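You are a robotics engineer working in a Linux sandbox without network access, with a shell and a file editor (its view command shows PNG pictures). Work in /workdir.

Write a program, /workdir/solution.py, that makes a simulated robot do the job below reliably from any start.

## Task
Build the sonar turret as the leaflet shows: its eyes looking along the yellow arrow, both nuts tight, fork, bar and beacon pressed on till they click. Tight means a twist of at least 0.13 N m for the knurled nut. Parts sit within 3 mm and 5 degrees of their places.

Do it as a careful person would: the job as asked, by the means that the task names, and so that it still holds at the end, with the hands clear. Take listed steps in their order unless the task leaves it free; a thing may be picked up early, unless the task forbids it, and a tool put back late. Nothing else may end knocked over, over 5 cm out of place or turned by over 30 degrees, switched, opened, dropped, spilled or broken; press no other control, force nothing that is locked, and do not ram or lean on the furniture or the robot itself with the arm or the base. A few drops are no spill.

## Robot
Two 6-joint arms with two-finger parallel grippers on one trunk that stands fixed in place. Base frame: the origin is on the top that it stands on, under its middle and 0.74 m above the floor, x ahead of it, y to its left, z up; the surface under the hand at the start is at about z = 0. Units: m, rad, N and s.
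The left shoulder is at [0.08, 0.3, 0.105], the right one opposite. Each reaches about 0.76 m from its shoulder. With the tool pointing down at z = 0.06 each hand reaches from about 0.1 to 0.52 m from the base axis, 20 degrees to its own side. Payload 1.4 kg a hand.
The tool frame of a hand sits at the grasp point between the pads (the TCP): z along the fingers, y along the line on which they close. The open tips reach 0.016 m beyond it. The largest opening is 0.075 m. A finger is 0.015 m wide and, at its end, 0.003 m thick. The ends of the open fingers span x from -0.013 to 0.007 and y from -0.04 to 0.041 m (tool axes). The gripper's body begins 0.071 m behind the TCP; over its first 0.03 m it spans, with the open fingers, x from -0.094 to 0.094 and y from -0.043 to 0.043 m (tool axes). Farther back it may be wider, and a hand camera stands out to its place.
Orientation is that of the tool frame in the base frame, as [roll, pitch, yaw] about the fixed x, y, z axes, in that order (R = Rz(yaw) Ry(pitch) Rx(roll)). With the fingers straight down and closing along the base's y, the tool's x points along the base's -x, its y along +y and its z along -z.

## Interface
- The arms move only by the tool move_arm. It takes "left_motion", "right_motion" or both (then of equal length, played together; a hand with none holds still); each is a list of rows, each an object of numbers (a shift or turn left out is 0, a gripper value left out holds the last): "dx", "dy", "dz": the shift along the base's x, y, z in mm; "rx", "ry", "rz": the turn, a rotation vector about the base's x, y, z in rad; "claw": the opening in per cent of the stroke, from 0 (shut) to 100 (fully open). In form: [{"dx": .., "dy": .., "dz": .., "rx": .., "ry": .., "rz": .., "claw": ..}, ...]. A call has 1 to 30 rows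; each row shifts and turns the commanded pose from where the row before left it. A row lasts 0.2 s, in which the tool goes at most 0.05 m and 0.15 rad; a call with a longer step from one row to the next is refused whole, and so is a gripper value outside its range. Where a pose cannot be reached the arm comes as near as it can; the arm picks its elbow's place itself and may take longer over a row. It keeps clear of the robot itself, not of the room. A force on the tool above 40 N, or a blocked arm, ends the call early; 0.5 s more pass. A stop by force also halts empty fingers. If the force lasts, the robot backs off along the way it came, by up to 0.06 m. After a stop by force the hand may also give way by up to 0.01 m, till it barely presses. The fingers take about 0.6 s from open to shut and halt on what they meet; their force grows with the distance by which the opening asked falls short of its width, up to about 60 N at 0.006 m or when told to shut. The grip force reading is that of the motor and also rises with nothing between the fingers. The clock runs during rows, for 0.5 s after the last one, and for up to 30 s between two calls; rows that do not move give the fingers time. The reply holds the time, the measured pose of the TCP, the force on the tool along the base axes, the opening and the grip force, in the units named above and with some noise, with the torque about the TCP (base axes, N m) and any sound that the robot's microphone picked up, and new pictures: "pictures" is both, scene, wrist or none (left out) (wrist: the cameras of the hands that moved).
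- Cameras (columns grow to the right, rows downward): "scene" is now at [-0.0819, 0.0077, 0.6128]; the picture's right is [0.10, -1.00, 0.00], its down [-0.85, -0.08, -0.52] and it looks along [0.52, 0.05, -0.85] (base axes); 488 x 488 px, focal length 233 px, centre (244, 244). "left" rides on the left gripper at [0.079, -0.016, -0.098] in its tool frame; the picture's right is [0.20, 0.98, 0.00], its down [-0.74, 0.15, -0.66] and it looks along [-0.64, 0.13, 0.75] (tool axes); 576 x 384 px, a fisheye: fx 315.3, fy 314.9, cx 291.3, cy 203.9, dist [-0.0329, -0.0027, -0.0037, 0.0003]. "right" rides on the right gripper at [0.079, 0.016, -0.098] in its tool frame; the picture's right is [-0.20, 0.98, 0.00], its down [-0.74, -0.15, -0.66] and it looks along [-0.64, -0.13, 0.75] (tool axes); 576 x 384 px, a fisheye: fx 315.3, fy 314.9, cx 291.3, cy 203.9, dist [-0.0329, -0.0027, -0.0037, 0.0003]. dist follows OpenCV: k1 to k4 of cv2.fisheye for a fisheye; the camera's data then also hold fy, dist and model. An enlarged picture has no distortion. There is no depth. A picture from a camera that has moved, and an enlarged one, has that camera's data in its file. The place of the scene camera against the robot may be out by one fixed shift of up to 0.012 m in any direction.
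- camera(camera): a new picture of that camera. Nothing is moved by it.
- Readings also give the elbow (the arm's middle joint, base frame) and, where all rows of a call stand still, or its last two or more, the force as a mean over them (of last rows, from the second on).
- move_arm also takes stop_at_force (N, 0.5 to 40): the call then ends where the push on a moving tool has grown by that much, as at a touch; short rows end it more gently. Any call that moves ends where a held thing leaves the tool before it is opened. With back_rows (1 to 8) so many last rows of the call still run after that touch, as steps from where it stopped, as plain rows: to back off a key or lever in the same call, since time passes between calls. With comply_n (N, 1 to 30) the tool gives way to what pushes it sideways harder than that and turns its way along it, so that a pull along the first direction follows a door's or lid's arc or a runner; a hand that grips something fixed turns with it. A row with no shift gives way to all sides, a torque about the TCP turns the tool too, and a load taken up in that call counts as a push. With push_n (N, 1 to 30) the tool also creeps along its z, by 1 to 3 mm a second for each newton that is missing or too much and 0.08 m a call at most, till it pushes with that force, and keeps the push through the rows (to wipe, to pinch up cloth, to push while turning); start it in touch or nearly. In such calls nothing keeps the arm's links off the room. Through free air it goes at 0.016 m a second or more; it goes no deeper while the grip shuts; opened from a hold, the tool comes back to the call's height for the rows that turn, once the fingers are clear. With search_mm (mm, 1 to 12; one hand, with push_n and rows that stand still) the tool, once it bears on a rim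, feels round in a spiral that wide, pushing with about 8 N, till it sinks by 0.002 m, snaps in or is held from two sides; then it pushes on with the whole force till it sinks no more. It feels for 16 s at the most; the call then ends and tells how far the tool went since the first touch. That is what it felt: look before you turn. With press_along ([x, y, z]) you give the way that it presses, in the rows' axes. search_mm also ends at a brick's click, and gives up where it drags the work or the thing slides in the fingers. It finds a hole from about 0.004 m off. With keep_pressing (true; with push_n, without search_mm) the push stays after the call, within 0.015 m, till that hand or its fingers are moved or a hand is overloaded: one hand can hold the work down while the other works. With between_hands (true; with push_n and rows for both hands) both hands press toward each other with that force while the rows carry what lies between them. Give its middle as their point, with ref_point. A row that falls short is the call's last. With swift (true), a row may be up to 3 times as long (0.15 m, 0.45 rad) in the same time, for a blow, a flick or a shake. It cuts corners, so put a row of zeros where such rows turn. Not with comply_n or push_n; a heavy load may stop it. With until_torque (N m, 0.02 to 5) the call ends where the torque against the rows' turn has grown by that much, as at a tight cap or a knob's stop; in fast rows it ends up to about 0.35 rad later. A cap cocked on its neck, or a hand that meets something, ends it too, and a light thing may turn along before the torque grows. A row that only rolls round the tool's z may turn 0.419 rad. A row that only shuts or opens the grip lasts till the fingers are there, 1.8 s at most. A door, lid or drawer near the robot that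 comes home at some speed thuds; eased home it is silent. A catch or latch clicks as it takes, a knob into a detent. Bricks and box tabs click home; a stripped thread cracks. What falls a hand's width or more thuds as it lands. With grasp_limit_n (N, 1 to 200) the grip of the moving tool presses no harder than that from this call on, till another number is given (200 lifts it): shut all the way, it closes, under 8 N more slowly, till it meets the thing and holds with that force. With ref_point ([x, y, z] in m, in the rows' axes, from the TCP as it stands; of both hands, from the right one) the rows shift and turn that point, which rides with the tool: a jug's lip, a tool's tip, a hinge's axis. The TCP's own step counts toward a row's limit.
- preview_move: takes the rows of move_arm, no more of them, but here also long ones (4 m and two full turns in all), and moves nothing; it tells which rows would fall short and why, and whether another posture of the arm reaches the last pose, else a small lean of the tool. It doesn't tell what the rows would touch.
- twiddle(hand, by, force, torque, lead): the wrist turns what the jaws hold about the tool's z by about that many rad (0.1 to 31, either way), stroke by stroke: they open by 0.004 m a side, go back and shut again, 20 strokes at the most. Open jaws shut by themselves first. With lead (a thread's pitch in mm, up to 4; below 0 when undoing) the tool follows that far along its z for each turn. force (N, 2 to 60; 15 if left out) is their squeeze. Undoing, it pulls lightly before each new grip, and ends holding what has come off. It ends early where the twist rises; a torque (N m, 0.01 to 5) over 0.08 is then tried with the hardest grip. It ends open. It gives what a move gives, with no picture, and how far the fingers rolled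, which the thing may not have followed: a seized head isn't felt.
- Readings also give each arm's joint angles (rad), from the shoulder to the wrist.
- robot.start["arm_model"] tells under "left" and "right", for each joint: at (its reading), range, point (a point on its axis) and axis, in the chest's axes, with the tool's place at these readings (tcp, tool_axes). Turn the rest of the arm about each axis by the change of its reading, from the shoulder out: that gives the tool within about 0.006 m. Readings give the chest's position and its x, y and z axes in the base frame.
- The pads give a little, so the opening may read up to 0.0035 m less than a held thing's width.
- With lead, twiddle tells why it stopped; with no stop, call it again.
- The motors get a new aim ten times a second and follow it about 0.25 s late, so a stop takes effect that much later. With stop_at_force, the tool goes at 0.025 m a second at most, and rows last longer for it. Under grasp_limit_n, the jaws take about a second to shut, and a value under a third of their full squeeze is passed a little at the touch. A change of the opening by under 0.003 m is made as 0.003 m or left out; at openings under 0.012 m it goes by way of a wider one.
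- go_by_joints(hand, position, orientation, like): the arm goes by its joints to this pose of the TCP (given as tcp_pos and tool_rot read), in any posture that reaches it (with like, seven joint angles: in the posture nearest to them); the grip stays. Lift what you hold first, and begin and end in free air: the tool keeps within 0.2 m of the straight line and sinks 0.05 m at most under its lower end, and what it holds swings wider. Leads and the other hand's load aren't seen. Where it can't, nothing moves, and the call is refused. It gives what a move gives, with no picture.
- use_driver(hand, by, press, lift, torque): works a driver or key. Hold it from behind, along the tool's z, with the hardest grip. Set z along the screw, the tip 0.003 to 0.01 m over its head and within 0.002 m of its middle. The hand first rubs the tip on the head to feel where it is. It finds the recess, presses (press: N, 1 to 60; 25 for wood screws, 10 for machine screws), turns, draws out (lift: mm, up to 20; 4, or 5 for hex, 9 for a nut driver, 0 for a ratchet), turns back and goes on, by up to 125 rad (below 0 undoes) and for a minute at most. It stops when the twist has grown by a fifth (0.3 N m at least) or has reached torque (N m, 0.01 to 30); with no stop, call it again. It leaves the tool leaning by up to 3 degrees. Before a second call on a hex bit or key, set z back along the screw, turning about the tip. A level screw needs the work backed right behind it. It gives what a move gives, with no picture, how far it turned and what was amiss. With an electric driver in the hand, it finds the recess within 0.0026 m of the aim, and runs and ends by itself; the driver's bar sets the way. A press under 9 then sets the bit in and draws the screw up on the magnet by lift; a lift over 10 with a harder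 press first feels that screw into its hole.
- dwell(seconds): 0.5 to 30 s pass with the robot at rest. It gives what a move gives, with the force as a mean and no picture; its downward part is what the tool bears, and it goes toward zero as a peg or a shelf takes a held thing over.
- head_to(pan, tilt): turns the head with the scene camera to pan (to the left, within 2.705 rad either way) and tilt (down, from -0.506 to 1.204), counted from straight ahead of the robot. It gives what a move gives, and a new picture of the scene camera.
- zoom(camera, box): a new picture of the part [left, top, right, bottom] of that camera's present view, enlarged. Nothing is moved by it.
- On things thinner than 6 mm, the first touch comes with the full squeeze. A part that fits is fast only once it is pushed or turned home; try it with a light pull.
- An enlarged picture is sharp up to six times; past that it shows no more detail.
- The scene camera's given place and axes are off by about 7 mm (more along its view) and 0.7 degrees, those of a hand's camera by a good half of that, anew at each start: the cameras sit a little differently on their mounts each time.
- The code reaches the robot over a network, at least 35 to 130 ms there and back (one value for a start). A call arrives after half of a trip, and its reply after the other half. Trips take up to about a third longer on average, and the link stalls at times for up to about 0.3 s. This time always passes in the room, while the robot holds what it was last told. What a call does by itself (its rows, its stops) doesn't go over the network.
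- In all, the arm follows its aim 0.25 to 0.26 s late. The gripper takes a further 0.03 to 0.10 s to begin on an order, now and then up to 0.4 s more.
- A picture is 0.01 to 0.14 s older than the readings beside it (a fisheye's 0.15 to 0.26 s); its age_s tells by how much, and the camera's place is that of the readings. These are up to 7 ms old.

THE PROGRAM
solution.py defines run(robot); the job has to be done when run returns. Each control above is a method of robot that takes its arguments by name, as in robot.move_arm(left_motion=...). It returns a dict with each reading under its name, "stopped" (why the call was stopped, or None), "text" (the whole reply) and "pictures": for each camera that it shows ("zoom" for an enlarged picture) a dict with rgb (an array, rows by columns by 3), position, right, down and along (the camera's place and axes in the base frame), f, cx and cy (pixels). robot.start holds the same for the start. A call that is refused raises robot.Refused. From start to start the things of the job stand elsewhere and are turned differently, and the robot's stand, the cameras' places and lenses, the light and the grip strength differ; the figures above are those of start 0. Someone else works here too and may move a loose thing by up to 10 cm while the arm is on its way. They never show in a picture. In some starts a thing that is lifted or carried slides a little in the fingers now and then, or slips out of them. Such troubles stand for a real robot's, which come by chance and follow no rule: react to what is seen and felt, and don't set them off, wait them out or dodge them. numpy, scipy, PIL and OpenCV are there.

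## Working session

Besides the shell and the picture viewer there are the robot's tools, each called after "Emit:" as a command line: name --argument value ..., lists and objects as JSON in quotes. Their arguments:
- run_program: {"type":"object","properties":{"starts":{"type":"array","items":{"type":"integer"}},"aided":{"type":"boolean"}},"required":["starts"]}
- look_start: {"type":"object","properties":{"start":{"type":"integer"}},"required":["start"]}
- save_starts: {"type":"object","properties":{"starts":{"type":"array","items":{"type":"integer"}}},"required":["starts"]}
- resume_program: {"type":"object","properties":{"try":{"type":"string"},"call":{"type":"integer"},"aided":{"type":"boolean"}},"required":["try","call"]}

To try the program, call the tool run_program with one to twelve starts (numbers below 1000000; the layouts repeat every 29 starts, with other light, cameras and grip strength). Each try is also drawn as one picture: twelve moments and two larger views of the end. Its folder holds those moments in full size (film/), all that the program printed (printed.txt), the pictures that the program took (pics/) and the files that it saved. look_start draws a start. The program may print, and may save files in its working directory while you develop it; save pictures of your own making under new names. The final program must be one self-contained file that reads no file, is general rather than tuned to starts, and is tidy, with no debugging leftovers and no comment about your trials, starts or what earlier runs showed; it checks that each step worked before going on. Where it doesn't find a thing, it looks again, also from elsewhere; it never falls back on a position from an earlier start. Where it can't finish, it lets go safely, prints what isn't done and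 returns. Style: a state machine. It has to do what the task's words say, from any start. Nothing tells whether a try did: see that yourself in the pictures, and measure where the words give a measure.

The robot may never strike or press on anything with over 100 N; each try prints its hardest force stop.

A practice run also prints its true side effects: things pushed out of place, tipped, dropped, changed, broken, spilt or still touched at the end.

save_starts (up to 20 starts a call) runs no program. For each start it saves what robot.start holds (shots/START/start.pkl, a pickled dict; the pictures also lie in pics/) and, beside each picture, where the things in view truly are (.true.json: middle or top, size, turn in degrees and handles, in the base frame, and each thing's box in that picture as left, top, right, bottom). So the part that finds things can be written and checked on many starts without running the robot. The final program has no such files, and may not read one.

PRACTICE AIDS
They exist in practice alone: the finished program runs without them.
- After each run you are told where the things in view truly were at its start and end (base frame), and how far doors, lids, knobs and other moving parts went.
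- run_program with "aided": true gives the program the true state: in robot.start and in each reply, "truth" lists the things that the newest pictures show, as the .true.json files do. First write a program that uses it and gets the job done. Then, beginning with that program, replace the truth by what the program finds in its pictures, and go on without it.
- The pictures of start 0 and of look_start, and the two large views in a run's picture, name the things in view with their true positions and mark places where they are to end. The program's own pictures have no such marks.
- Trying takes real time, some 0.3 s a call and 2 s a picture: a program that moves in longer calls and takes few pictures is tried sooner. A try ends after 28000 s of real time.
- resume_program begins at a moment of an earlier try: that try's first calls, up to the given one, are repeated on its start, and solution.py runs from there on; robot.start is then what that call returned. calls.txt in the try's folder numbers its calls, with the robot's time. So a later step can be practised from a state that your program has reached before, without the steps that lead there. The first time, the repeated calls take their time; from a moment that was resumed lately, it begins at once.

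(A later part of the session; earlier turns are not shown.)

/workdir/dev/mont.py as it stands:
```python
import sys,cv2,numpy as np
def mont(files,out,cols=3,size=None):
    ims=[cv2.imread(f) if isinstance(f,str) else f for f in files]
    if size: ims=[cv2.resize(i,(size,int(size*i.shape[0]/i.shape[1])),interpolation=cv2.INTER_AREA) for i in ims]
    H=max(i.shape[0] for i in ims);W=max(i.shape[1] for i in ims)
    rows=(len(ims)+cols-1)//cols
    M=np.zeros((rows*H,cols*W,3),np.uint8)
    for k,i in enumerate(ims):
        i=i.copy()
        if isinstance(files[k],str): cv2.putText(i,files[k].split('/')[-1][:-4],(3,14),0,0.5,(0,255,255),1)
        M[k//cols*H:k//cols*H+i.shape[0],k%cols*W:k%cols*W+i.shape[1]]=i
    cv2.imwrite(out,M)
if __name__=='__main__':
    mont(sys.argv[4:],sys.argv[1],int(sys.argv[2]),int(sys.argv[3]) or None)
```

```bash
cd /workdir/dev; cat p4_vision.py lib0.py dbg.py
```

```text
from p2_shape import *


# ---------------------------------------------------------------- pictures and edge fitting

class View:
    """An enlarged (pinhole) picture with the pose of its camera."""

    def __init__(self, picture, T=None):
        self.rgb = picture['rgb']
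        self.f = picture['f']
        self.centre = np.array([picture['cx'], picture['cy']]) - 0.5
        self.T = camera_pose(picture) if T is None else T
        self.size = len(self.rgb)
        self.smooth = cv2.GaussianBlur(np.sqrt(self.rgb.astype(np.float32) + 4), (0, 0), 0.8)

    def pixels(self, points):
        """Of points in the camera's frame."""
        return self.centre + self.f * points[..., :2] / np.maximum(points[..., 2:], 1e-3)

    def rays(self, pixels):
        flat = (np.asarray(pixels, float) - self.centre) / self.f
        return unit(np.concatenate([flat, np.ones_like(flat[..., :1])], -1))

    def shows(self, pixels, border=3):
        return ((pixels > border) & (pixels < self.size - 1 - border)).all(-1)


def camera_pose(picture):
    u, _, vt = np.linalg.svd(np.array([picture['right'], picture['down'], picture['along']]).T)
    return pose(u @ vt, picture['position'])


class Contour:
    """Samples of the edges that a shape at pose T (camera's frame) shows in a view."""

    def __init__(self, view, shape, T, others=(), count=350):
        eye = inv(T)[:3, 3]
        segments, owners, printed = [], [], []
        for k, solid in enumerate(shape.solids):
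            flat = view.pixels(apply(T, solid.vertices)).astype(np.float32)
            hull = solid.vertices[cv2.convexHull(flat, returnPoints=False)[:, 0]]
            creases = solid.edges[(np.einsum('nij,nj->ni', solid.edges[:, 2:],
                                             unit(eye - solid.edges[:, 0])) > 0.1).all(1)]
            segments += [np.stack([hull, np.roll(hull, -1, 0)], 1), creases[:, :2]]
            owners.append(np.full(len(hull) + len(creases), k))
            printed += [np.zeros(len(hull), bool), (creases[:, 2] == creases[:, 3]).all(1)]
        segments, owners, printed = np.vstack(segments), np.concatenate(owners), np.concatenate(printed)
        ends = view.pixels(apply(T, segments))
        lengths = np.minimum(norm(ends[:, 1] - ends[:, 0]), view.size) + 1e-6
        marks = np.cumsum(lengths)
        stations = np.arange(0.5, marks[-1], max(2.0, marks[-1] / (2 * count)))
        i = np.searchsorted(marks, stations)
        part = ((marks[i] - stations) / lengths[i])[:, None]
        points = segments[i, 1] + part * (segments[i, 0] - segments[i, 1])
        across = unit(ends[i, 1] - ends[i, 0])[:, ::-1] * (1, -1)
        seen = apply(T, points)
        pixels, distance = view.pixels(seen), norm(seen)
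        step = across * (0.12 * MM * view.f / distance)[:, None]
        bodies = [(shape, T)] + list(others)
        depth, which, normals = (a.reshape(2, len(i), *a.shape[1:]) for a in
                                 cast(bodies, view.rays(np.vstack([pixels - step, pixels + step]))))
        colours = np.array([s.colour for body, _ in bodies for s in body.solids] + [''])[which]
        in_front = (which != owners[i]) & (depth < distance - 0.6 * MM)
        in_front |= (which == owners[i]) & printed[i] & (depth < distance - 1.5 * MM)
        leap = np.abs(np.minimum(depth[0], 9) - np.minimum(depth[1], 9)) > 2 * MM
        two_colours = colours[0] != colours[1]
        bend = (normals[0] * normals[1]).sum(1) < 0.9
        keep = view.shows(pixels) & ~in_front.any(0) & (printed[i] | leap | two_colours | bend)
        self.points, self.pixels, self.across = points[keep], pixels[keep], across[keep]
        self.weights = np.where(two_colours | printed[i], 1.0, 0.35)[keep]


def edge_profiles(view, pixels, across, reach):
    """Strength of the colour change along each sample's normal, for offsets -reach..reach."""
    offsets = np.arange(-reach - 1, reach + 2, dtype=np.float32)
    along = across[:, ::-1] * (1, -1)
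    total = 0
    for side in (-1.5, 0, 1.5):
        at = ((pixels + side * along)[:, None] + offsets[:, None] * across[:, None]).astype(np.float32)
        total = total + cv2.remap(view.smooth, at, None, cv2.INTER_LINEAR, borderMode=cv2.BORDER_REPLICATE)
    return norm(total[:, 2:] - total[:, :-2]) / 6


def match_edges(view, contour, reach):
    """For each sample the offset to the likeliest edge within reach, and a trust from 0 to 1."""
    strength = edge_profiles(view, contour.pixels, contour.across, reach + 1)
    left, middle, right = strength[:, :-2], strength[:, 1:-1], strength[:, 2:]
    offsets = np.arange(-reach, reach + 1)
    merit = ((middle >= left) & (middle > right)) * np.sqrt(middle) * np.exp(-(offsets / reach) ** 2)
    rows, best = np.arange(len(merit)), merit.argmax(1)
    a, b, c = left[rows, best], middle[rows, best], right[rows, best]
    fine = np.clip(0.5 * (a - c) / np.minimum(a - 2 * b + c, -1e-6), -0.5, 0.5)
    return offsets[best] + fine, np.clip((b - 0.08) / 0.25, 0, 1) * (merit[rows, best] > 0)


def pixel_jacobian(view, seen, across, about):
    """How far samples move along their normals as the body shifts, and turns about a point."""
    slope = view.f / seen[:, 2:] * np.c_[across, -(across * seen[:, :2]).sum(1) / seen[:, 2]]
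    return np.c_[slope, np.cross(seen - about, slope)]


def fit(shape, T, views, others=(), reaches=(8, 5, 3, 2), firm=(0.02, 0.02, 0.02, 0.5, 0.5, 0.5), prior=None):
    """Moves a shape until its edges lie on those of the views. Gives the pose and the share of
    its edges that were found. The pose is drawn toward prior (else T) with the spreads in firm."""
    prior = T if prior is None else prior
    stiffness = np.diag(1 / np.square(firm)) if np.ndim(firm) == 1 else firm
    share = 0.0
    for reach in reaches:
        matched = []
        for view in views:
            back = inv(view.T)
            contour = Contour(view, shape, back @ T, [(s, back @ P) for s, P in others])
            if len(contour.points) > 5:
                offsets, trust = match_edges(view, contour, reach)
                matched.append((view, contour, contour.pixels + offsets[:, None] * contour.across, trust))
        if not matched:
            return T, 0.0
        for spread in np.array([1, 0.5, 0.3, 0.25]) * reach + 0.2:
            middle = apply(T, shape.centre)
            off = difference(prior @ shift(shape.centre), T @ shift(shape.centre))
            H, g, found, total = stiffness.copy(), stiffness @ off, 0.0, 0.0
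            for view, contour, targets, trust in matched:
                back = inv(view.T)
                seen = apply(back @ T, contour.points)
                error = ((targets - view.pixels(seen)) * contour.across).sum(1)
                J = pixel_jacobian(view, seen, contour.across, apply(back, middle))
                J = J @ np.kron(np.eye(2), back[:3, :3])
                w = contour.weights * trust / (1 + (error / spread) ** 2) ** 2 / (4 * spread ** 2)
                H += J.T @ (J * w[:, None])
                g += J.T @ (w * error)
                found += (contour.weights * np.minimum(2 * trust, 1) * np.exp(-(error / 1.5) ** 2)).sum()
                total += contour.weights.sum()
            step = np.linalg.solve(H, g)
            T = shift(step[:3]) @ turn(step[3:], middle) @ T
            share = found / total
    return T, share


def edge_maps(view, scale):
    """Blurred edge strength in a picture reduced by scale, for eight directions of the normal."""
    small = cv2.resize(view.smooth, None, fx=1 / scale, fy=1 / scale, interpolation=cv2.INTER_AREA)
    gx, gy = (cv2.Sobel(small, cv2.CV_32F, *order) / 8 for order in ((1, 0), (0, 1)))
    maps = []
    for a in np.arange(8) * np.pi / 8:
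        c, s = np.float32(np.cos(a)), np.float32(np.sin(a))
        strength = np.maximum(norm(c * gx + s * gy) - norm(c * gy - s * gx), 0)
        maps.append(cv2.GaussianBlur(strength / (strength + 0.4), (0, 0), 0.8))
    return np.array(maps)


def slide(view, shape, poses, others=(), reach=60, scale=3):
    """Shifts each pose across the view to where its edges agree best; gives (merit, pose), best first."""
    n = int(reach / scale)
    maps = np.pad(edge_maps(view, scale), ((0, 0), (n + 1, n + 1), (n + 1, n + 1)))
    windows = np.lib.stride_tricks.sliding_window_view(maps, (2 * n + 1, 2 * n + 1), (1, 2))
    back, results = inv(view.T), []
    for T in poses:
        contour = Contour(view, shape, back @ T, [(s, back @ P) for s, P in others], count=200)
        if len(contour.points) < 10:
            continue
        bins = np.round(np.arctan2(*contour.across.T[::-1]) * 8 / np.pi).astype(int) % 8
        u, v = np.round((contour.pixels.T + 0.5) / scale + 0.5).astype(int)
        merit = np.tensordot(contour.weights, windows[bins, v, u], 1) / contour.weights.sum()
        dv, du = np.unravel_index(merit.argmax(), merit.shape)
        middle = apply(back @ T, contour.points.mean(0))
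        moved = view.rays(view.pixels(middle) + scale * np.array([du - n, dv - n])) * norm(middle)
        results.append((merit.max(), shift(view.T[:3, :3] @ (moved - middle)) @ T))
    return sorted(results, key=lambda result: -result[0])
import numpy as np, pickle
from scipy.spatial.transform import Rotation as Rot
np.set_printoptions(precision=4,suppress=True,linewidth=160)
def rx(a): c,s=np.cos(a),np.sin(a); return np.array([[1,0,0],[0,c,-s],[0,s,c]])
def ry(a): c,s=np.cos(a),np.sin(a); return np.array([[c,0,s],[0,1,0],[-s,0,c]])
def rz(a): c,s=np.cos(a),np.sin(a); return np.array([[c,-s,0],[s,c,0],[0,0,1]])
def pose(R=None,p=(0,0,0)):
    T=np.eye(4)
    if R is not None:T[:3,:3]=R
    T[:3,3]=p;return T
def inv(T): return pose(T[:3,:3].T,-T[:3,:3].T@T[:3,3])
def rotvec(R): return Rot.from_matrix(R).as_rotvec()
def exp3(v): return Rot.from_rotvec(v).as_matrix()
def unit(v): v=np.asarray(v,float); return v/np.linalg.norm(v)
SIDE={'left':1,'right':-1}
LO=np.array([-2.583,-1.536,0.035,-1.536,0.035,-2.059]);HI=np.array([3.019,2.059,3.054,1.536,3.107,2.059])
TOOL=pose(np.array([[0,0,1.],[0,1,0],[-1,0,0]]),(0.1664,0,-0.044))
L1=0.264;L2=np.hypot(.245,.06);A2=np.arctan2(.06,.245);L3=0.074
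def fk(h,q):
    s=SIDE[h]
    T=pose(rz(-s*q[0]),(0.06,0.3*s,0.105))@pose(ry(q[1]),(0.02,0,0))@pose(ry(q[2]-np.pi/2),(0,0,L1))@pose(ry(q[3]),(.245,0,.06))
    return T@pose(rz(s*(q[4]-np.pi/2)),(L3,0,0))@pose(rx(-s*q[5]))@TOOL
def ik(h,T):
    s=SIDE[h];W=T@inv(TOOL);d=W[:3,3]-(0.06,0.3*s,0.105);out=[]
    az=np.arctan2(d[1],d[0]);R=rz(-az)@W[:3,:3];x=R[:,0]
    phi=np.arctan2(-x[2],x[0]);b=np.arcsin(np.clip(x[1],-1,1))
    Rr=(ry(phi)@rz(b)).T@R;roll=np.arctan2(Rr[2,1],Rr[1,1])
    r=np.hypot(d[0],d[1])-0.02-L3*np.cos(phi);z=d[2]+L3*np.sin(phi)
    D=np.hypot(r,z);c=(D*D-L1*L1-L2*L2)/(2*L1*L2)
    if abs(c)>1:return None
    e=np.arccos(c)
    q1=np.arctan2(r,z)-np.arctan2(L2*np.sin(e),L1+L2*np.cos(e));q2=e+A2
    q3=(phi-q1-(q2-np.pi/2)+np.pi)%(2*np.pi)-np.pi
    return np.array([-s*az,q1,q2,q3,np.pi/2+s*b,-s*roll])
def margin(h,T):
    q=ik(h,T)
    return -1 if q is None else min((q-LO).min(),(HI-q).min())
def tcp(r,h): return pose(Rot.from_euler('xyz',r[h+'_tool_rot']).as_matrix(),r[h+'_tcp_pos'])
def joints(r,h): return np.array(r[h+'_joint angles'])[[0,1,3,4,5,6]]
def campose(p): return pose(np.array([p['right'],p['down'],p['along']]).T,p['position'])
def CAM(h):
    s=SIDE[h]
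    R=np.array([[0.2*s,.98,0],[-.74,.15*s,-.66],[-.64,.13*s,.75]]).T
    u,_,v=np.linalg.svd(R)
    return pose(u@v,(0.079,-0.016*s,-0.098))
class Bot:
    def __init__(s,robot):
        s.robot=robot;s.r=robot.start;s.cmd={h:tcp(s.r,h) for h in SIDE}
    def go(s,h,T,claw=None,step=0.04,astep=0.12,**kw):
        A=s.cmd[h];dp=T[:3,3]-A[:3,3];dr=rotvec(T[:3,:3]@A[:3,:3].T)
        n=max(1,int(np.ceil(max(np.linalg.norm(dp)/step,np.linalg.norm(dr)/astep))))
        row=dict(zip(('dx','dy','dz','rx','ry','rz'),map(float,np.r_[dp*1000/n,dr/n])))
        if claw is not None:row['claw']=claw
        while n>0:
            s.r=s.robot.move_arm(**{h+'_motion':[row]*min(n,30)},**kw);n-=30
        s.cmd[h]=T
        return s.r
    def gj(s,h,T):
        q=ik(h,T)
        s.r=s.robot.go_by_joints(hand=h,position=T[:3,3].tolist(),orientation=Rot.from_matrix(T[:3,:3]).as_euler('xyz').tolist(),like=np.insert(q,2,0).tolist())
        s.cmd[h]=T
        return s.r
if __name__=='__main__':
    for s in (0,2,23):
        d=pickle.load(open(f'../shots/{s}/start.pkl','rb'))
        for h in SIDE:
            q=joints(d,h);T=tcp(d,h)
            print(q,ik(h,T),fk(h,q)[:3,3]-T[:3,3]);print((inv(T)@campose(d['pictures'][h]))[:3].ravel())
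    q=np.array([.3,.2,1.3,.5,1.,.7])
    for h in SIDE: print(ik(h,fk(h,q)))
    for tilt in (-45,-30,-15,0,15,30,45,60,90):
        print('tilt',tilt)
        for z in (0.01,0.06,0.1,0.15,0.2,0.25):
            ok=[r for r in np.arange(0,0.8,0.01) if margin('left',pose(ry(np.radians(-tilt))@np.diag([-1,1,-1]),(0.06+r,0.3,z)))>0.03]
            print('  ',z,(round(min(ok),2),round(max(ok),2)) if ok else None,end='')
        print()
def project(p,X):
    d=(np.asarray(X)-p['position'])@np.array([p['right'],p['down'],p['along']]).T
    if 'dist' in p:
        r=np.hypot(d[0],d[1]);t=np.arctan2(r,d[2]);k=p['dist'];td=t*(1+k[0]*t**2+k[1]*t**4+k[2]*t**6+k[3]*t**8)
        return np.array([p['cx']+p['f']*td*d[0]/r,p['cy']+p['fy']*td*d[1]/r])
    return np.array([p['cx']+p['f']*d[0]/d[2],p['cy']+p['f']*d[1]/d[2]])
GP=np.array([[0,.04,.016],[0,-.04,.016],[.094,.043,-.071],[.094,-.043,-.071],[-.094,.043,-.071],[-.094,-.043,-.071],[.1,0,-.1]])
def lookpose(h,P,az,el,d,zmin=0.075,off=0.3):
    v=-np.array([np.cos(az)*np.cos(el),np.sin(az)*np.cos(el),np.sin(el)])
    best=None
    for roll in np.arange(0,2*np.pi,0.1):
        x=unit(np.cross(v,[np.cos(az+1),np.sin(az+1),0.3]));R=np.array([x,np.cross(v,x),v]).T@rz(roll)@rx(-off)
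        T=pose(R,np.array(P)-d*v)@inv(CAM(h))
        m=margin(h,T);z=(GP@T[2,:3]+T[2,3]).min()
        if m>0.05 and z>zmin:
            sc=min(m,0.4)-0.1*abs(ik(h,T)[5])
            if best is None or sc>best[0]:best=(sc,T)
    return None if best is None else best[1]
import json,glob,pickle
from p4_vision import *
from mont import mont
np.set_printoptions(precision=4,suppress=True,linewidth=170)
def load(f):
    f=f[:-4] if f.endswith('.png') else f
    p=json.load(open(f+'.json'));p={k:(np.array(v) if isinstance(v,list) else v) for k,v in p.items()};p['rgb']=cv2.imread(f+'.png')[...,::-1].copy();return p
def draw(view,bodies,others=(),k=1,gain=1.0,base=None):
    im=cv2.resize(np.ascontiguousarray(view.rgb[...,::-1] if base is None else base),None,fx=k,fy=k,interpolation=cv2.INTER_CUBIC)
    if gain!=1: im=(255*(im/255.)**(1/gain)).astype(np.uint8)
    back=inv(view.T)
    for i,(s,T) in enumerate(bodies):
        c=Contour(view,s,back@T,[(a,back@P) for j,(a,P) in enumerate(list(bodies)+list(others)) if j!=i],count=300)
        for p,w in zip(c.pixels,c.weights):
            cv2.circle(im,tuple(np.round(((p+.5)*k-.5)*16).astype(int)),14,(255,0,255) if w>.5 else (255,255,0),-1,cv2.LINE_AA,4)
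    return im
```

```bash
cd /workdir; cat dev/cal2.py dev/mont.py tab.py solution.py; ls shots/0 shots/0/pics 2>/dev/null; python3 tab.py | head -120
```

```text
from dbg import *
from lib0 import ik,fk,tcp,SIDE
import lib0,sys
from scipy.optimize import least_squares
def grav(q):
    # torque at joints 2..6 per unit tip weight
    out=[]
    for i in range(6):
        d=np.zeros(6);d[i]=1e-4
        f=lambda q:(fk('left',q)@[-.044,0,-.11,1])[2]
        out.append(-(f(q+d)-f(q))/1e-4)
    return np.array(out)
for run in sys.argv[1:]:
    out,cam=pickle.load(open(f'cal_{run}.pkl','rb'))
    out=[o for o in out if o[3]>0.55]
    Q=np.array([ik(o[0],tcp(o[1],o[0])) for o in out]);G=np.array([grav(q) for q in Q])
    K=np.median([inv(tcp(o[1],o[0]))@o[5] for o in out],0)
    print(run,len(out),'cmd-read',np.std([difference(o[4],tcp(o[1],o[0])) for o in out],0)*1000,np.mean([difference(o[4],tcp(o[1],o[0])) for o in out],0)*1000)
    def res(x,mode):
        R=[]
        for o,q,g in zip(out,Q,G):
            dq=x[:6].copy()
            if mode>=2:dq+=x[18:24]*g
            if mode>=3:dq+=x[24:30]*np.tanh(g/0.005)
            if mode>=4:dq+=x[30:36]*(q-Q.mean(0))
            P=pose(rot(x[15:18]),x[12:15])@fk(o[0],q+dq)@K@pose(rot(x[9:12]),x[6:9])
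            Tt=shift([0,-.07,.22])
            R.append(difference(o[2]@Tt,P@Tt)*[1000,1000,1000,300,300,300])
        return np.array(R)
    print('raw',np.sqrt((res(np.zeros(36),0)**2).mean(0))/[1,1,1,5.236,5.236,5.236])
    for mode in (1,2,3,4):
        s=least_squares(lambda x:np.r_[res(x,mode).ravel(),x/np.r_[[.05]*6,[.004]*3,[.007]*3,[.0007]*3,[.002,.002,.006],[.2]*6,[.02]*6,[.02]*6]],np.zeros(36),loss='soft_l1')
        print(mode,np.sqrt((res(s.x,mode)**2).mean(0))/[1,1,1,5.236,5.236,5.236],'off',s.x[:6]/DEG,'cam',s.x[6:9]*1000,s.x[9:12]/DEG)
        if mode>1:print('     flex',s.x[18:24]/DEG,'lash',s.x[24:30]/DEG,'scale',s.x[30:36])
import sys,cv2,numpy as np
def mont(files,out,cols=3,size=None):
    ims=[cv2.imread(f) if isinstance(f,str) else f for f in files]
    if size: ims=[cv2.resize(i,(size,int(size*i.shape[0]/i.shape[1])),interpolation=cv2.INTER_AREA) for i in ims]
    H=max(i.shape[0] for i in ims);W=max(i.shape[1] for i in ims)
    rows=(len(ims)+cols-1)//cols
    M=np.zeros((rows*H,cols*W,3),np.uint8)
    for k,i in enumerate(ims):
        i=i.copy()
        if isinstance(files[k],str): cv2.putText(i,files[k].split('/')[-1][:-4],(3,14),0,0.5,(0,255,255),1)
        M[k//cols*H:k//cols*H+i.shape[0],k%cols*W:k%cols*W+i.shape[1]]=i
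    cv2.imwrite(out,M)
if __name__=='__main__':
    mont(sys.argv[4:],sys.argv[1],int(sys.argv[2]),int(sys.argv[3]) or None)
import json,glob,pickle
import numpy as np
for s in range(29):
    th={}
    for c in ['scene','left','right']:
        for t in json.load(open(f'shots/{s}/pics/000_{c}.true.json'))['things']:
            key=(t['name'],tuple(t['centre']))
            th[key]=t
    d=pickle.load(open(f'shots/{s}/start.pkl','rb'))
    print('---',s,d['head pan, tilt'],d['left_tcp_pos'],d['right_tcp_pos'],d['pictures']['scene']['position'],d['pictures']['scene']['f'],d['pictures']['left']['f'])
    for k in sorted(th):
        t=th[k]
        print('   %-20s'%t['name'],t['centre'],t.get('yaw'),t.get('tilt'),t.get('foot_top_z'),[x for x in t if x not in('name','centre','yaw','tilt','foot_top_z','size','box')] if 'shirt' not in t['name'] else '')
import sys;sys.path.insert(0,'/workdir/dev')
from lib0 import *
import time
def run(robot):
    b=Bot(robot);rng=np.random.default_rng(1);log=[]
    th={t['name']:t for t in robot.start['truth']}
    P=np.array(th['turret foot']['centre']);B=th['turret parts board'];yb=np.radians(B['yaw']);nb=np.array([-np.sin(yb),np.cos(yb),0])
    t0=time.time()
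    for h in ('left',):
        b.go(h,pose(ry(-0.5)@np.diag([-1,1,-1]),(0.25,0.3*SIDE[h],0.2)))
        n=0
        while n<24:
            az=rng.uniform(-np.pi,np.pi);el=rng.uniform(0.3,1.5);d=rng.uniform(0.2,0.3)
            v=-np.array([np.cos(az)*np.cos(el),np.sin(az)*np.cos(el),np.sin(el)])
            x=unit(np.cross(v,[1,.3,.1]));R=np.array([x,np.cross(v,x),v]).T@rz(rng.uniform(0,6.3))@rx(-0.3)
            T=pose(R,P-d*v)@inv(CAM(h))
            G=GP@T[:3,:3].T+T[:3,3]
            if margin(h,T)<0.1 or G[:,2].min()<0.11 or ((G-B['centre'])@nb).max()>0.12:continue
            if np.linalg.norm(rotvec(T[:3,:3]@b.cmd[h][:3,:3].T))>1.3:continue
            try:b.gj(h,T)
            except robot.Refused as e: continue
            n+=1
            for k in range(2 if n%3==0 else 1):
                if k:
                    w=rng.normal(size=6);s=dict(zip(('dx','dy','dz','rx','ry','rz'),w*[5,5,3,.04,.04,.04]))
                    robot.move_arm(**{h+'_motion':[s,s,{},{},{a:-c for a,c in s.items()},{a:-c for a,c in s.items()}]})
                r=robot.move_arm(**{h+'_motion':[{}]})
                z=robot.zoom(camera=h,box=[171,0,411,240])['pictures']['zoom']
                log.append((h,{a:c for a,c in r.items() if a.startswith(h)},z,T))
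    print('real',time.time()-t0)
    pickle.dump((th,log,{h:inv(tcp(robot.start,h))@campose(robot.start['pictures'][h]) for h in SIDE}),open('log.pkl','wb'))
shots/0:
pics
start.pkl

shots/0/pics:
000_left.json
000_left.png
000_left.true.json
000_right.json
000_right.png
000_right.true.json
000_scene.json
000_scene.png
000_scene.true.json
--- 0 [0.099, 1.025] [0.3977, 0.2967, 0.1242] [0.308, -0.298, 0.1818] [-0.0819  0.0077  0.6128] 233.1 315.3
   blue pan servo       [0.407, 0.284, 0.034] -52.0 0 [0.011, 0.057] []
   clamp plate          [0.458, 0.186, 0.025] -135.0 0 [0.023, 0.027] []
   knurled nut          [0.447, 0.11, 0.017] 5.0 0 [0.011, 0.023] []
   knurled nut          [0.53, 0.24, 0.017] 31.0 0 [0.011, 0.023] []
   leaflet              [0.504, -0.087, 0.133] -135.0 0 [0.0, 0.265] []
   red beacon           [0.198, 0.228, 0.009] -177.0 93 [-0.003, 0.02] []
   sensor fork          [0.277, 0.212, 0.016] -152.0 115 [-0.004, 0.036] []
   sonar sensor         [0.219, 0.067, 0.019] 166.0 87 [0.011, 0.028] []
   teal club t-shirt    [0.695, 0.439, 0.043] None None None 
   top bar              [0.267, -0.132, 0.019] -144.0 0 [0.011, 0.027] []
   turret foot          [0.309, 0.108, 0.041] -135.0 0 [0.011, 0.07] []
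   turret parts board   [0.341, 0.077, 0.013] -135.0 0 [0.0, 0.025] []
--- 1 [0.15, 0.834] [0.3984, 0.2968, 0.1129] [0.3087, -0.2973, 0.1819] [-0.0685  0.0138  0.6292] 251.1 315.3
   blue pan servo       [0.467, 0.104, 0.034] -116.0 0 [0.011, 0.057] []
   clamp plate          [0.458, 0.186, 0.025] -135.0 0 [0.023, 0.027] []
   knurled nut          [0.261, 0.273, 0.006] 81.0 0 [0.0, 0.012] []
   leaflet              [0.504, -0.087, 0.133] -135.0 0 [0.0, 0.265] []
   red beacon           [0.288, -0.097, 0.02] -56.0 93 [0.008, 0.031] []
   sensor fork          [0.382, -0.022, 0.018] -139.0 94 [0.009, 0.028] []
   sonar sensor         [0.227, -0.108, 0.022] -130.0 23 [0.006, 0.038] []
   teal club t-shirt    [0.695, 0.439, 0.043] None None None 
   top bar              [0.246, 0.165, 0.019] -148.0 0 [0.011, 0.027] []
   turret foot          [0.309, 0.108, 0.041] -135.0 0 [0.011, 0.07] []
   turret parts board   [0.341, 0.077, 0.013] -135.0 0 [0.0, 0.025] []
--- 2 [0.014, 1.107] [0.3962, 0.2973, 0.1131] [0.3975, -0.2968, 0.1201] [-0.0883  0.001   0.6067] 202.1 315.3
   blue pan servo       [0.354, 0.27, 0.01] 36.0 90 [0.0, 0.02] []
   clamp plate          [0.364, 0.13, 0.025] -93.0 0 [0.023, 0.027] []
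   knurled nut          [0.412, 0.031, 0.017] -153.0 0 [0.011, 0.023] []
   knurled nut          [0.445, -0.188, 0.017] -5.0 0 [0.011, 0.023] []
   leaflet              [0.583, -0.04, 0.133] -93.0 0 [0.0, 0.265] []
   red beacon           [0.127, -0.085, 0.009] 63.0 93 [-0.003, 0.02] []
   sensor fork          [0.264, -0.219, 0.018] 13.0 94 [0.009, 0.028] []
   sonar sensor         [0.418, -0.27, 0.022] 3.0 23 [0.006, 0.038] []
   teal club t-shirt    [0.331, 0.452, 0.043] None None None 
   top bar              [0.228, -0.158, 0.019] 102.0 0 [0.011, 0.027] []
   turret foot          [0.185, 0.07, 0.036] 2.0 5 [0.0, 0.071] []
   turret parts board   [0.351, -0.029, 0.013] -93.0 0 [0.0, 0.025] []
--- 3 [0.33, 0.963] [0.3983, 0.2969, 0.1192] [0.3973, -0.2973, 0.1214] [-0.081   0.027   0.6179] 209.2 315.3
   blue pan servo       [0.145, 0.125, 0.01] -90.0 90 [0.0, 0.02] []
   clamp plate          [0.307, 0.404, 0.025] -86.0 0 [0.023, 0.027] []
   knurled nut          [0.311, 0.52, 0.006] 109.0 180 [0.0, 0.012] []
   knurled nut          [0.349, 0.154, 0.017] 117.0 0 [0.011, 0.023] []
   leaflet              [0.544, 0.261, 0.133] -86.0 0 [0.0, 0.265] []
   red beacon           [0.285, 0.02, 0.02] 149.0 93 [0.008, 0.031] []
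   sensor fork          [0.345, 0.075, 0.023] 154.0 90 [0.011, 0.035] []
   sonar sensor         [0.168, 0.315, 0.017] -20.0 78 [-0.004, 0.037] []
   top bar              [0.367, 0.328, 0.019] 117.0 0 [0.011, 0.027] []
   turret foot          [0.269, 0.24, 0.041] -86.0 0 [0.011, 0.07] []
   turret parts board   [0.313, 0.244, 0.013] -86.0 0 [0.0, 0.025] []
--- 4 [-0.031, 1.007] [0.3979, 0.2973, 0.1208] [0.3075, -0.2973, 0.182] [-0.08   -0.0025  0.6143] 187.0 315.3
   blue pan servo       [0.281, -0.011, 0.034] 44.0 0 [0.011, 0.057] []
   clamp plate          [0.456, 0.177, 0.025] -135.0 0 [0.023, 0.027] []
   knurled nut          [0.461, 0.252, 0.017] 111.0 0 [0.011, 0.023] []
   leaflet              [0.501, -0.096, 0.133] -135.0 0 [0.0, 0.265] []
   red beacon           [0.181, -0.168, 0.009] 46.0 93 [-0.005, 0.022] []
   sensor fork          [0.109, -0.039, 0.018] -27.0 94 [0.009, 0.028] []
   sonar sensor         [0.294, 0.245, 0.008] -74.0 90 [0.0, 0.016] []
   teal club t-shirt    [0.695, 0.439, 0.043] None None None 
   top bar              [0.305, -0.115, 0.019] 45.0 0 [0.011, 0.027] []
   turret foot          [0.249, 0.181, 0.037] -50.0 6 [0.0, 0.074] []
   turret parts board   [0.338, 0.068, 0.013] -135.0 0 [0.0, 0.025] []
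--- 5 [0.152, 0.944] [0.3987, 0.297, 0.1416] [0.3077, -0.2972, 0.1819] [-0.0761  0.0128  0.6194] 195.3 315.3
   blue pan servo       [0.335, -0.013, 0.034] 20.0 0 [0.011, 0.057] []
   clamp plate          [0.457, 0.186, 0.025] -135.0 0 [0.023, 0.027] []
   knurled nut          [0.286, 0.249, 0.006] -167.0 0 [0.0, 0.012] []
   knurled nut          [0.32, 0.115, 0.017] -42.0 0 [0.011, 0.023] []
   leaflet              [0.504, -0.087, 0.133] -135.0 0 [0.0, 0.265] []
   red beacon           [0.432, 0.093, 0.02] -74.0 93 [0.008, 0.031] []
   sensor fork          [0.165, -0.091, 0.02] -45.0 110 [0.004, 0.035] []
   sonar sensor         [0.098, 0.049, 0.008] 44.0 90 [0.0, 0.016] []
   teal club t-shirt    [0.695, 0.439, 0.043] None None None 
   top bar              [0.355, 0.195, 0.019] -138.0 0 [0.011, 0.027] []
   turret foot          [0.225, 0.171, 0.036] -62.0 5 [-0.001, 0.073] []
   turret parts board   [0.341, 0.077, 0.013] -135.0 0 [0.0, 0.025] []
--- 6 [0.182, 1.004] [0.398, 0.2971, 0.1081] [0.3078, -0.2975, 0.1817] [-0.0811  0.0146  0.6145] 232.0 315.3
   blue pan servo       [0.565, 0.24, 0.023] 148.0 0 [0.0, 0.046] []
   clamp plate          [0.457, 0.186, 0.025] -135.0 0 [0.023, 0.027] []
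   knurled nut          [0.415, 0.301, 0.017] 6.0 0 [0.011, 0.023] []
   knurled nut          [0.585, 0.169, 0.017] -61.0 0 [0.011, 0.023] []
   leaflet              [0.504, -0.087, 0.133] -135.0 0 [0.0, 0.265] []
   red beacon           [0.177, -0.124, 0.015] 51.0 146 [-0.004, 0.034] []
   sensor fork          [0.27, 0.247, 0.007] 8.0 94 [-0.002, 0.017] []
   sonar sensor         [0.539, 0.149, 0.022] 138.0 23 [0.006, 0.038] []
   teal club t-shirt    [0.695, 0.439, 0.043] None None None 
   top bar              [0.365, 0.18, 0.019] -106.0 0 [0.011, 0.027] []
   turret foot          [0.185, 0.135, 0.036] 49.0 10 [-0.001, 0.072] []
   turret parts board   [0.341, 0.077, 0.013] -135.0 0 [0.0, 0.025] []
--- 7 [0.866, 1.101] [0.3971, 0.2972, 0.1262] [0.3987, -0.2973, 0.1279] [-0.1132  0.055   0.607 ] 190.9 315.3
   blue pan servo       [0.257, 0.528, 0.01] 34.0 90 [0.0, 0.02] []
   clamp plate          [0.292, 0.405, 0.025] -90.0 0 [0.023, 0.027] []
   knurled nut          [0.337, 0.202, 0.017] 20.0 0 [0.011, 0.023] []
   leaflet              [0.518, 0.245, 0.133] -90.0 0 [0.0, 0.265] []
   red beacon           [0.111, 0.054, 0.009] 21.0 94 [-0.005, 0.023] []
   sensor fork          [0.125, 0.196, 0.01] 74.0 83 [-0.001, 0.021] []
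   sonar sensor         [0.129, 0.264, 0.008] -12.0 90 [0.0, 0.016] []
   top bar              [0.393, 0.406, 0.019] -91.0 0 [0.011, 0.027] []
   turret foot          [0.327, 0.287, 0.041] 10.0 0 [0.011, 0.07] []
   turret parts board   [0.287, 0.245, 0.013] -90.0 0 [0.0, 0.025] []
--- 8 [0.335, 1.087] [0.3981, 0.2963, 0.1078] [0.3021, -0.2423, 0.1814] [-0.0906  0.0241  0.6081] 241.4 315.3
   blue pan servo       [0.311, 0.03, 0.034] 21.0 0 [0.011, 0.057] []
   clamp plate          [0.463, 0.236, 0.025] -135.0 0 [0.023, 0.027] []
   knurled nut          [0.21, 0.176, 0.017] -29.0 0 [0.011, 0.023] []
   knurled nut          [0.471, 0.14, 0.017] -106.0 0 [0.011, 0.023] []
   leaflet              [0.51, -0.037, 0.133] -135.0 0 [0.0, 0.265] []
   red beacon           [0.119, -0.08, 0.009] -99.0 93 [-0.003, 0.02] []
   sensor fork          [0.285, -0.054, 0.018] -17.0 94 [0.009, 0.028] []
   sonar sensor         [0.314, 0.309, 0.008] -87.0 90 [0.0, 0.016] []
   teal club t-shirt    [0.66, 0.474, 0.043] None None None 
   top bar              [0.098, 0.157, 0.008] 59.0 0 [0.0, 0.016] []
   turret foot          [0.319, 0.194, 0.041] 148.0 0 [0.011, 0.07] []
   turret parts board   [0.346, 0.126, 0.013] -135.0 0 [0.0, 0.025] []
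--- 9 [0.208, 1.025] [0.3985, 0.2971, 0.1177] [0.3081, -0.3004, 0.1818] [-0.0831  0.0162  0.6128] 198.0 315.3
   blue pan servo       [0.535, 0.282, 0.028] 75.0 19 [-0.002, 0.059] []
   clamp plate          [0.458, 0.199, 0.025] -133.0 0 [0.023, 0.027] []
   knurled nut          [0.36, 0.291, 0.017] -160.0 0 [0.011, 0.023] []
   knurled nut          [0.475, 0.094, 0.017] -14.0 0 [0.011, 0.023] []
   leaflet              [0.514, -0.072, 0.133] -133.0 0 [0.0, 0.265] []
   red beacon           [0.132, 0.003, 0.02] -151.0 93 [0.008, 0.031] []
   sensor fork          [0.236, 0.076, 0.018] -99.0 94 [0.009, 0.028] []Traceback (most recent call last):
  File "/workdir/tab.py", line 13, in <module>
    print('   %-20s'%t['name'],t['centre'],t.get('yaw'),t.get('tilt'),t.get('foot_top_z'),[x for x in t if x not in('name','centre','yaw','tilt','foot_top_z','size','box')] if 'shirt' not in t['name'] else '')
    ~~~~~^^^^^^^^^^^^^^^^^^^^^^^^^^^^^^^^^^^^^^^^^^^^^^^^^^^^^^^^^^^^^^^^^^^^^^^^^^^^^^^^^^^^^^^^^^^^^^^^^^^^^^^^^^^^^^^^^^^^^^^^^^^^^^^^^^^^^^^^^^^^^^^^^^^^^^^^^^^^^^^^^^^^^^^^^^^^^^^^^^^^^^^^^^^^^^^^^^^^^^^^
BrokenPipeError: [Errno 32] Broken pipe
```

View /workdir/start0/pics/000_scene.png

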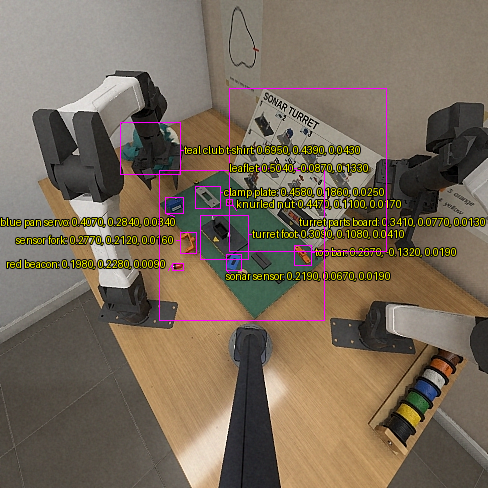

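```bash
cd /workdir; ls runs/00{2,4,5,6,7,8,9}*/pics | head -150 | tr '\n' ' '; ls pics; cat shots/0/pics/000_scene.true.json | head -60
```

```text
runs/002_start1/pics: 000_left.json 000_left.png 000_right.json 000_right.png 000_scene.json 000_scene.png  runs/004_start2/pics: 000_left.json 000_left.png 000_right.json 000_right.png 000_scene.json 000_scene.png 001_scene.json 001_scene.png 002_zoom.json 002_zoom.png 003_zoom.json 003_zoom.png 004_zoom.json 004_zoom.png 005_zoom.json 005_zoom.png 006_zoom.json 006_zoom.png 007_zoom.json 007_zoom.png 008_zoom.json 008_zoom.png  runs/005_start0/pics: 000_left.json 000_left.png 000_right.json 000_right.png 000_scene.json 000_scene.png  runs/006_start0/pics: 000_left.json 000_left.png 000_right.json 000_right.png 000_scene.json 000_scene.png 004_left.json 004_left.png 005_zoom.json 005_zoom.png 009_left.json 009_left.png 010_zoom.json 010_zoom.png 013_left.json 013_left.png 014_zoom.json 014_zoom.png 018_left.json 018_left.png 019_zoom.json 019_zoom.png  runs/007_start0/pics: 000_left.json 000_left.png 000_right.json 000_right.png 000_scene.json 000_scene.png 003_left.json 003_left.png 004_zoom.json 004_zoom.png 006_left.json 006_left.png 008_zoom.json 008_zoom.png 010_left.json 010_left.png 011_zoom.json 011_zoom.png 013_left.json 013_left.png 014_zoom.json 014_zoom.png 017_left.json 017_left.png 018_zoom.json 018_zoom.png 020_left.json 020_left.png 021_zoom.json 021_zoom.png 024_left.json 024_left.png 025_zoom.json 025_zoom.png 027_left.json 027_left.png 028_zoom.json 028_zoom.png 030_left.json 030_left.png 032_zoom.json 032_zoom.png 034_left.json 034_left.png 035_zoom.json 035_zoom.png 037_left.json 037_left.png 038_zoom.json 038_zoom.png 041_left.json 041_left.png 042_zoom.json 042_zoom.png 044_left.json 044_left.png 045_zoom.json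 045_zoom.png 048_left.json 048_left.png 050_zoom.json 050_zoom.png 052_left.json 052_left.png 053_zoom.json 053_zoom.png 055_left.json 055_left.png 057_zoom.json 057_zoom.png 059_left.json 059_left.png 060_zoom.json 060_zoom.png 062_left.json 062_left.png 063_zoom.json 063_zoom.png 066_left.json 066_left.png 067_zoom.json 067_zoom.png 069_left.json 069_left.png 070_zoom.json fit_bar.png
fit_beacon.png
fit_foot.png
fit_fork.png
fit_nut.png
fit_plate.png
fit_sensor.png
fit_servo.png
m.png
m1.png
m2.png
m3.png
m4.png
m5.png
{"time_s": 0.0, "things": [{"name": "turret foot", "centre": [0.309, 0.108, 0.041], "size": [0.14, 0.084, 0.059], "yaw": -135.0, "tilt": 0, "foot_top_z": [0.011, 0.07], "box": [200, 215, 248, 259]}, {"name": "blue pan servo", "centre": [0.407, 0.284, 0.034], "size": [0.054, 0.02, 0.046], "yaw": -52.0, "tilt": 0, "foot_top_z": [0.011, 0.057], "box": [165, 197, 183, 213]}, {"name": "clamp plate", "centre": [0.458, 0.186, 0.025], "size": [0.102, 0.036, 0.004], "yaw": -135.0, "tilt": 0, "foot_top_z": [0.023, 0.027], "box": [195, 186, 220, 208]}, {"name": "sonar sensor", "centre": [0.219, 0.067, 0.019], "size": [0.046, 0.016, 0.027], "yaw": 166.0, "tilt": 87, "foot_top_z": [0.011, 0.028], "box": [226, 254, 241, 270]}, {"name": "knurled nut", "centre": [0.53, 0.24, 0.017], "size": [0.02, 0.02, 0.012], "yaw": 31.0, "tilt": 0, "foot_top_z": [0.011, 0.023]}, {"name": "knurled nut", "centre": [0.447, 0.11, 0.017], "size": [0.02, 0.02, 0.012], "yaw": 5.0, "tilt": 0, "foot_top_z": [0.011, 0.023], "box": [226, 199, 232, 205]}, {"name": "sensor fork", "centre": [0.277, 0.212, 0.016], "size": [0.058, 0.016, 0.048], "yaw": -152.0, "tilt": 115, "foot_top_z": [-0.004, 0.036], "box": [180, 232, 196, 253]}, {"name": "top bar", "centre": [0.267, -0.132, 0.019], "size": [0.062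, 0.016, 0.016], "yaw": -144.0, "tilt": 0, "foot_top_z": [0.011, 0.027], "box": [294, 245, 311, 265]}, {"name": "red beacon", "centre": [0.198, 0.228, 0.009], "size": [0.018, 0.018, 0.032], "yaw": -177.0, "tilt": 93, "foot_top_z": [-0.003, 0.02], "box": [172, 263, 183, 270]}, {"name": "turret parts board", "centre": [0.341, 0.077, 0.013], "size": [0.5, 0.27, 0.025], "yaw": -135.0, "tilt": 0, "foot_top_z": [0.0, 0.025], "box": [159, 170, 324, 320]}, {"name": "leaflet", "centre": [0.504, -0.087, 0.133], "size": [0.42, 0.193, 0.265], "yaw": -135.0, "tilt": 0, "foot_top_z": [0.0, 0.265], "box": [229, 88, 386, 251]}, {"name": "teal club t-shirt", "centre": [0.695, 0.439, 0.043], "corners": [[0.572, 0.385, 0.005], [0.681, 0.329, 0.054], [0.824, 0.469, 0.004], [0.663, 0.58, 0.002]], "top_z": 0.129, "own_corners": [[0.779, 0.532, 0.009], [0.692, 0.413, 0.002], [0.69, 0.582, 0.003], [0.797, 0.453, 0.001]], "lies_open": 0.13, "neck": [0.583, 0.367, 0.011], "box": [120, 122, 180, 174]}]}
```

```bash
cd /workdir; python3 dev/mont.py pics/m.png 3 488 runs/004_start2/pics/00[2-8]_zoom.png; python3 dev/mont.py pics/m1.png 6 260 $(ls runs/007_start0/pics/*_zoom.png | head -30)
```

```text
(no output)
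```

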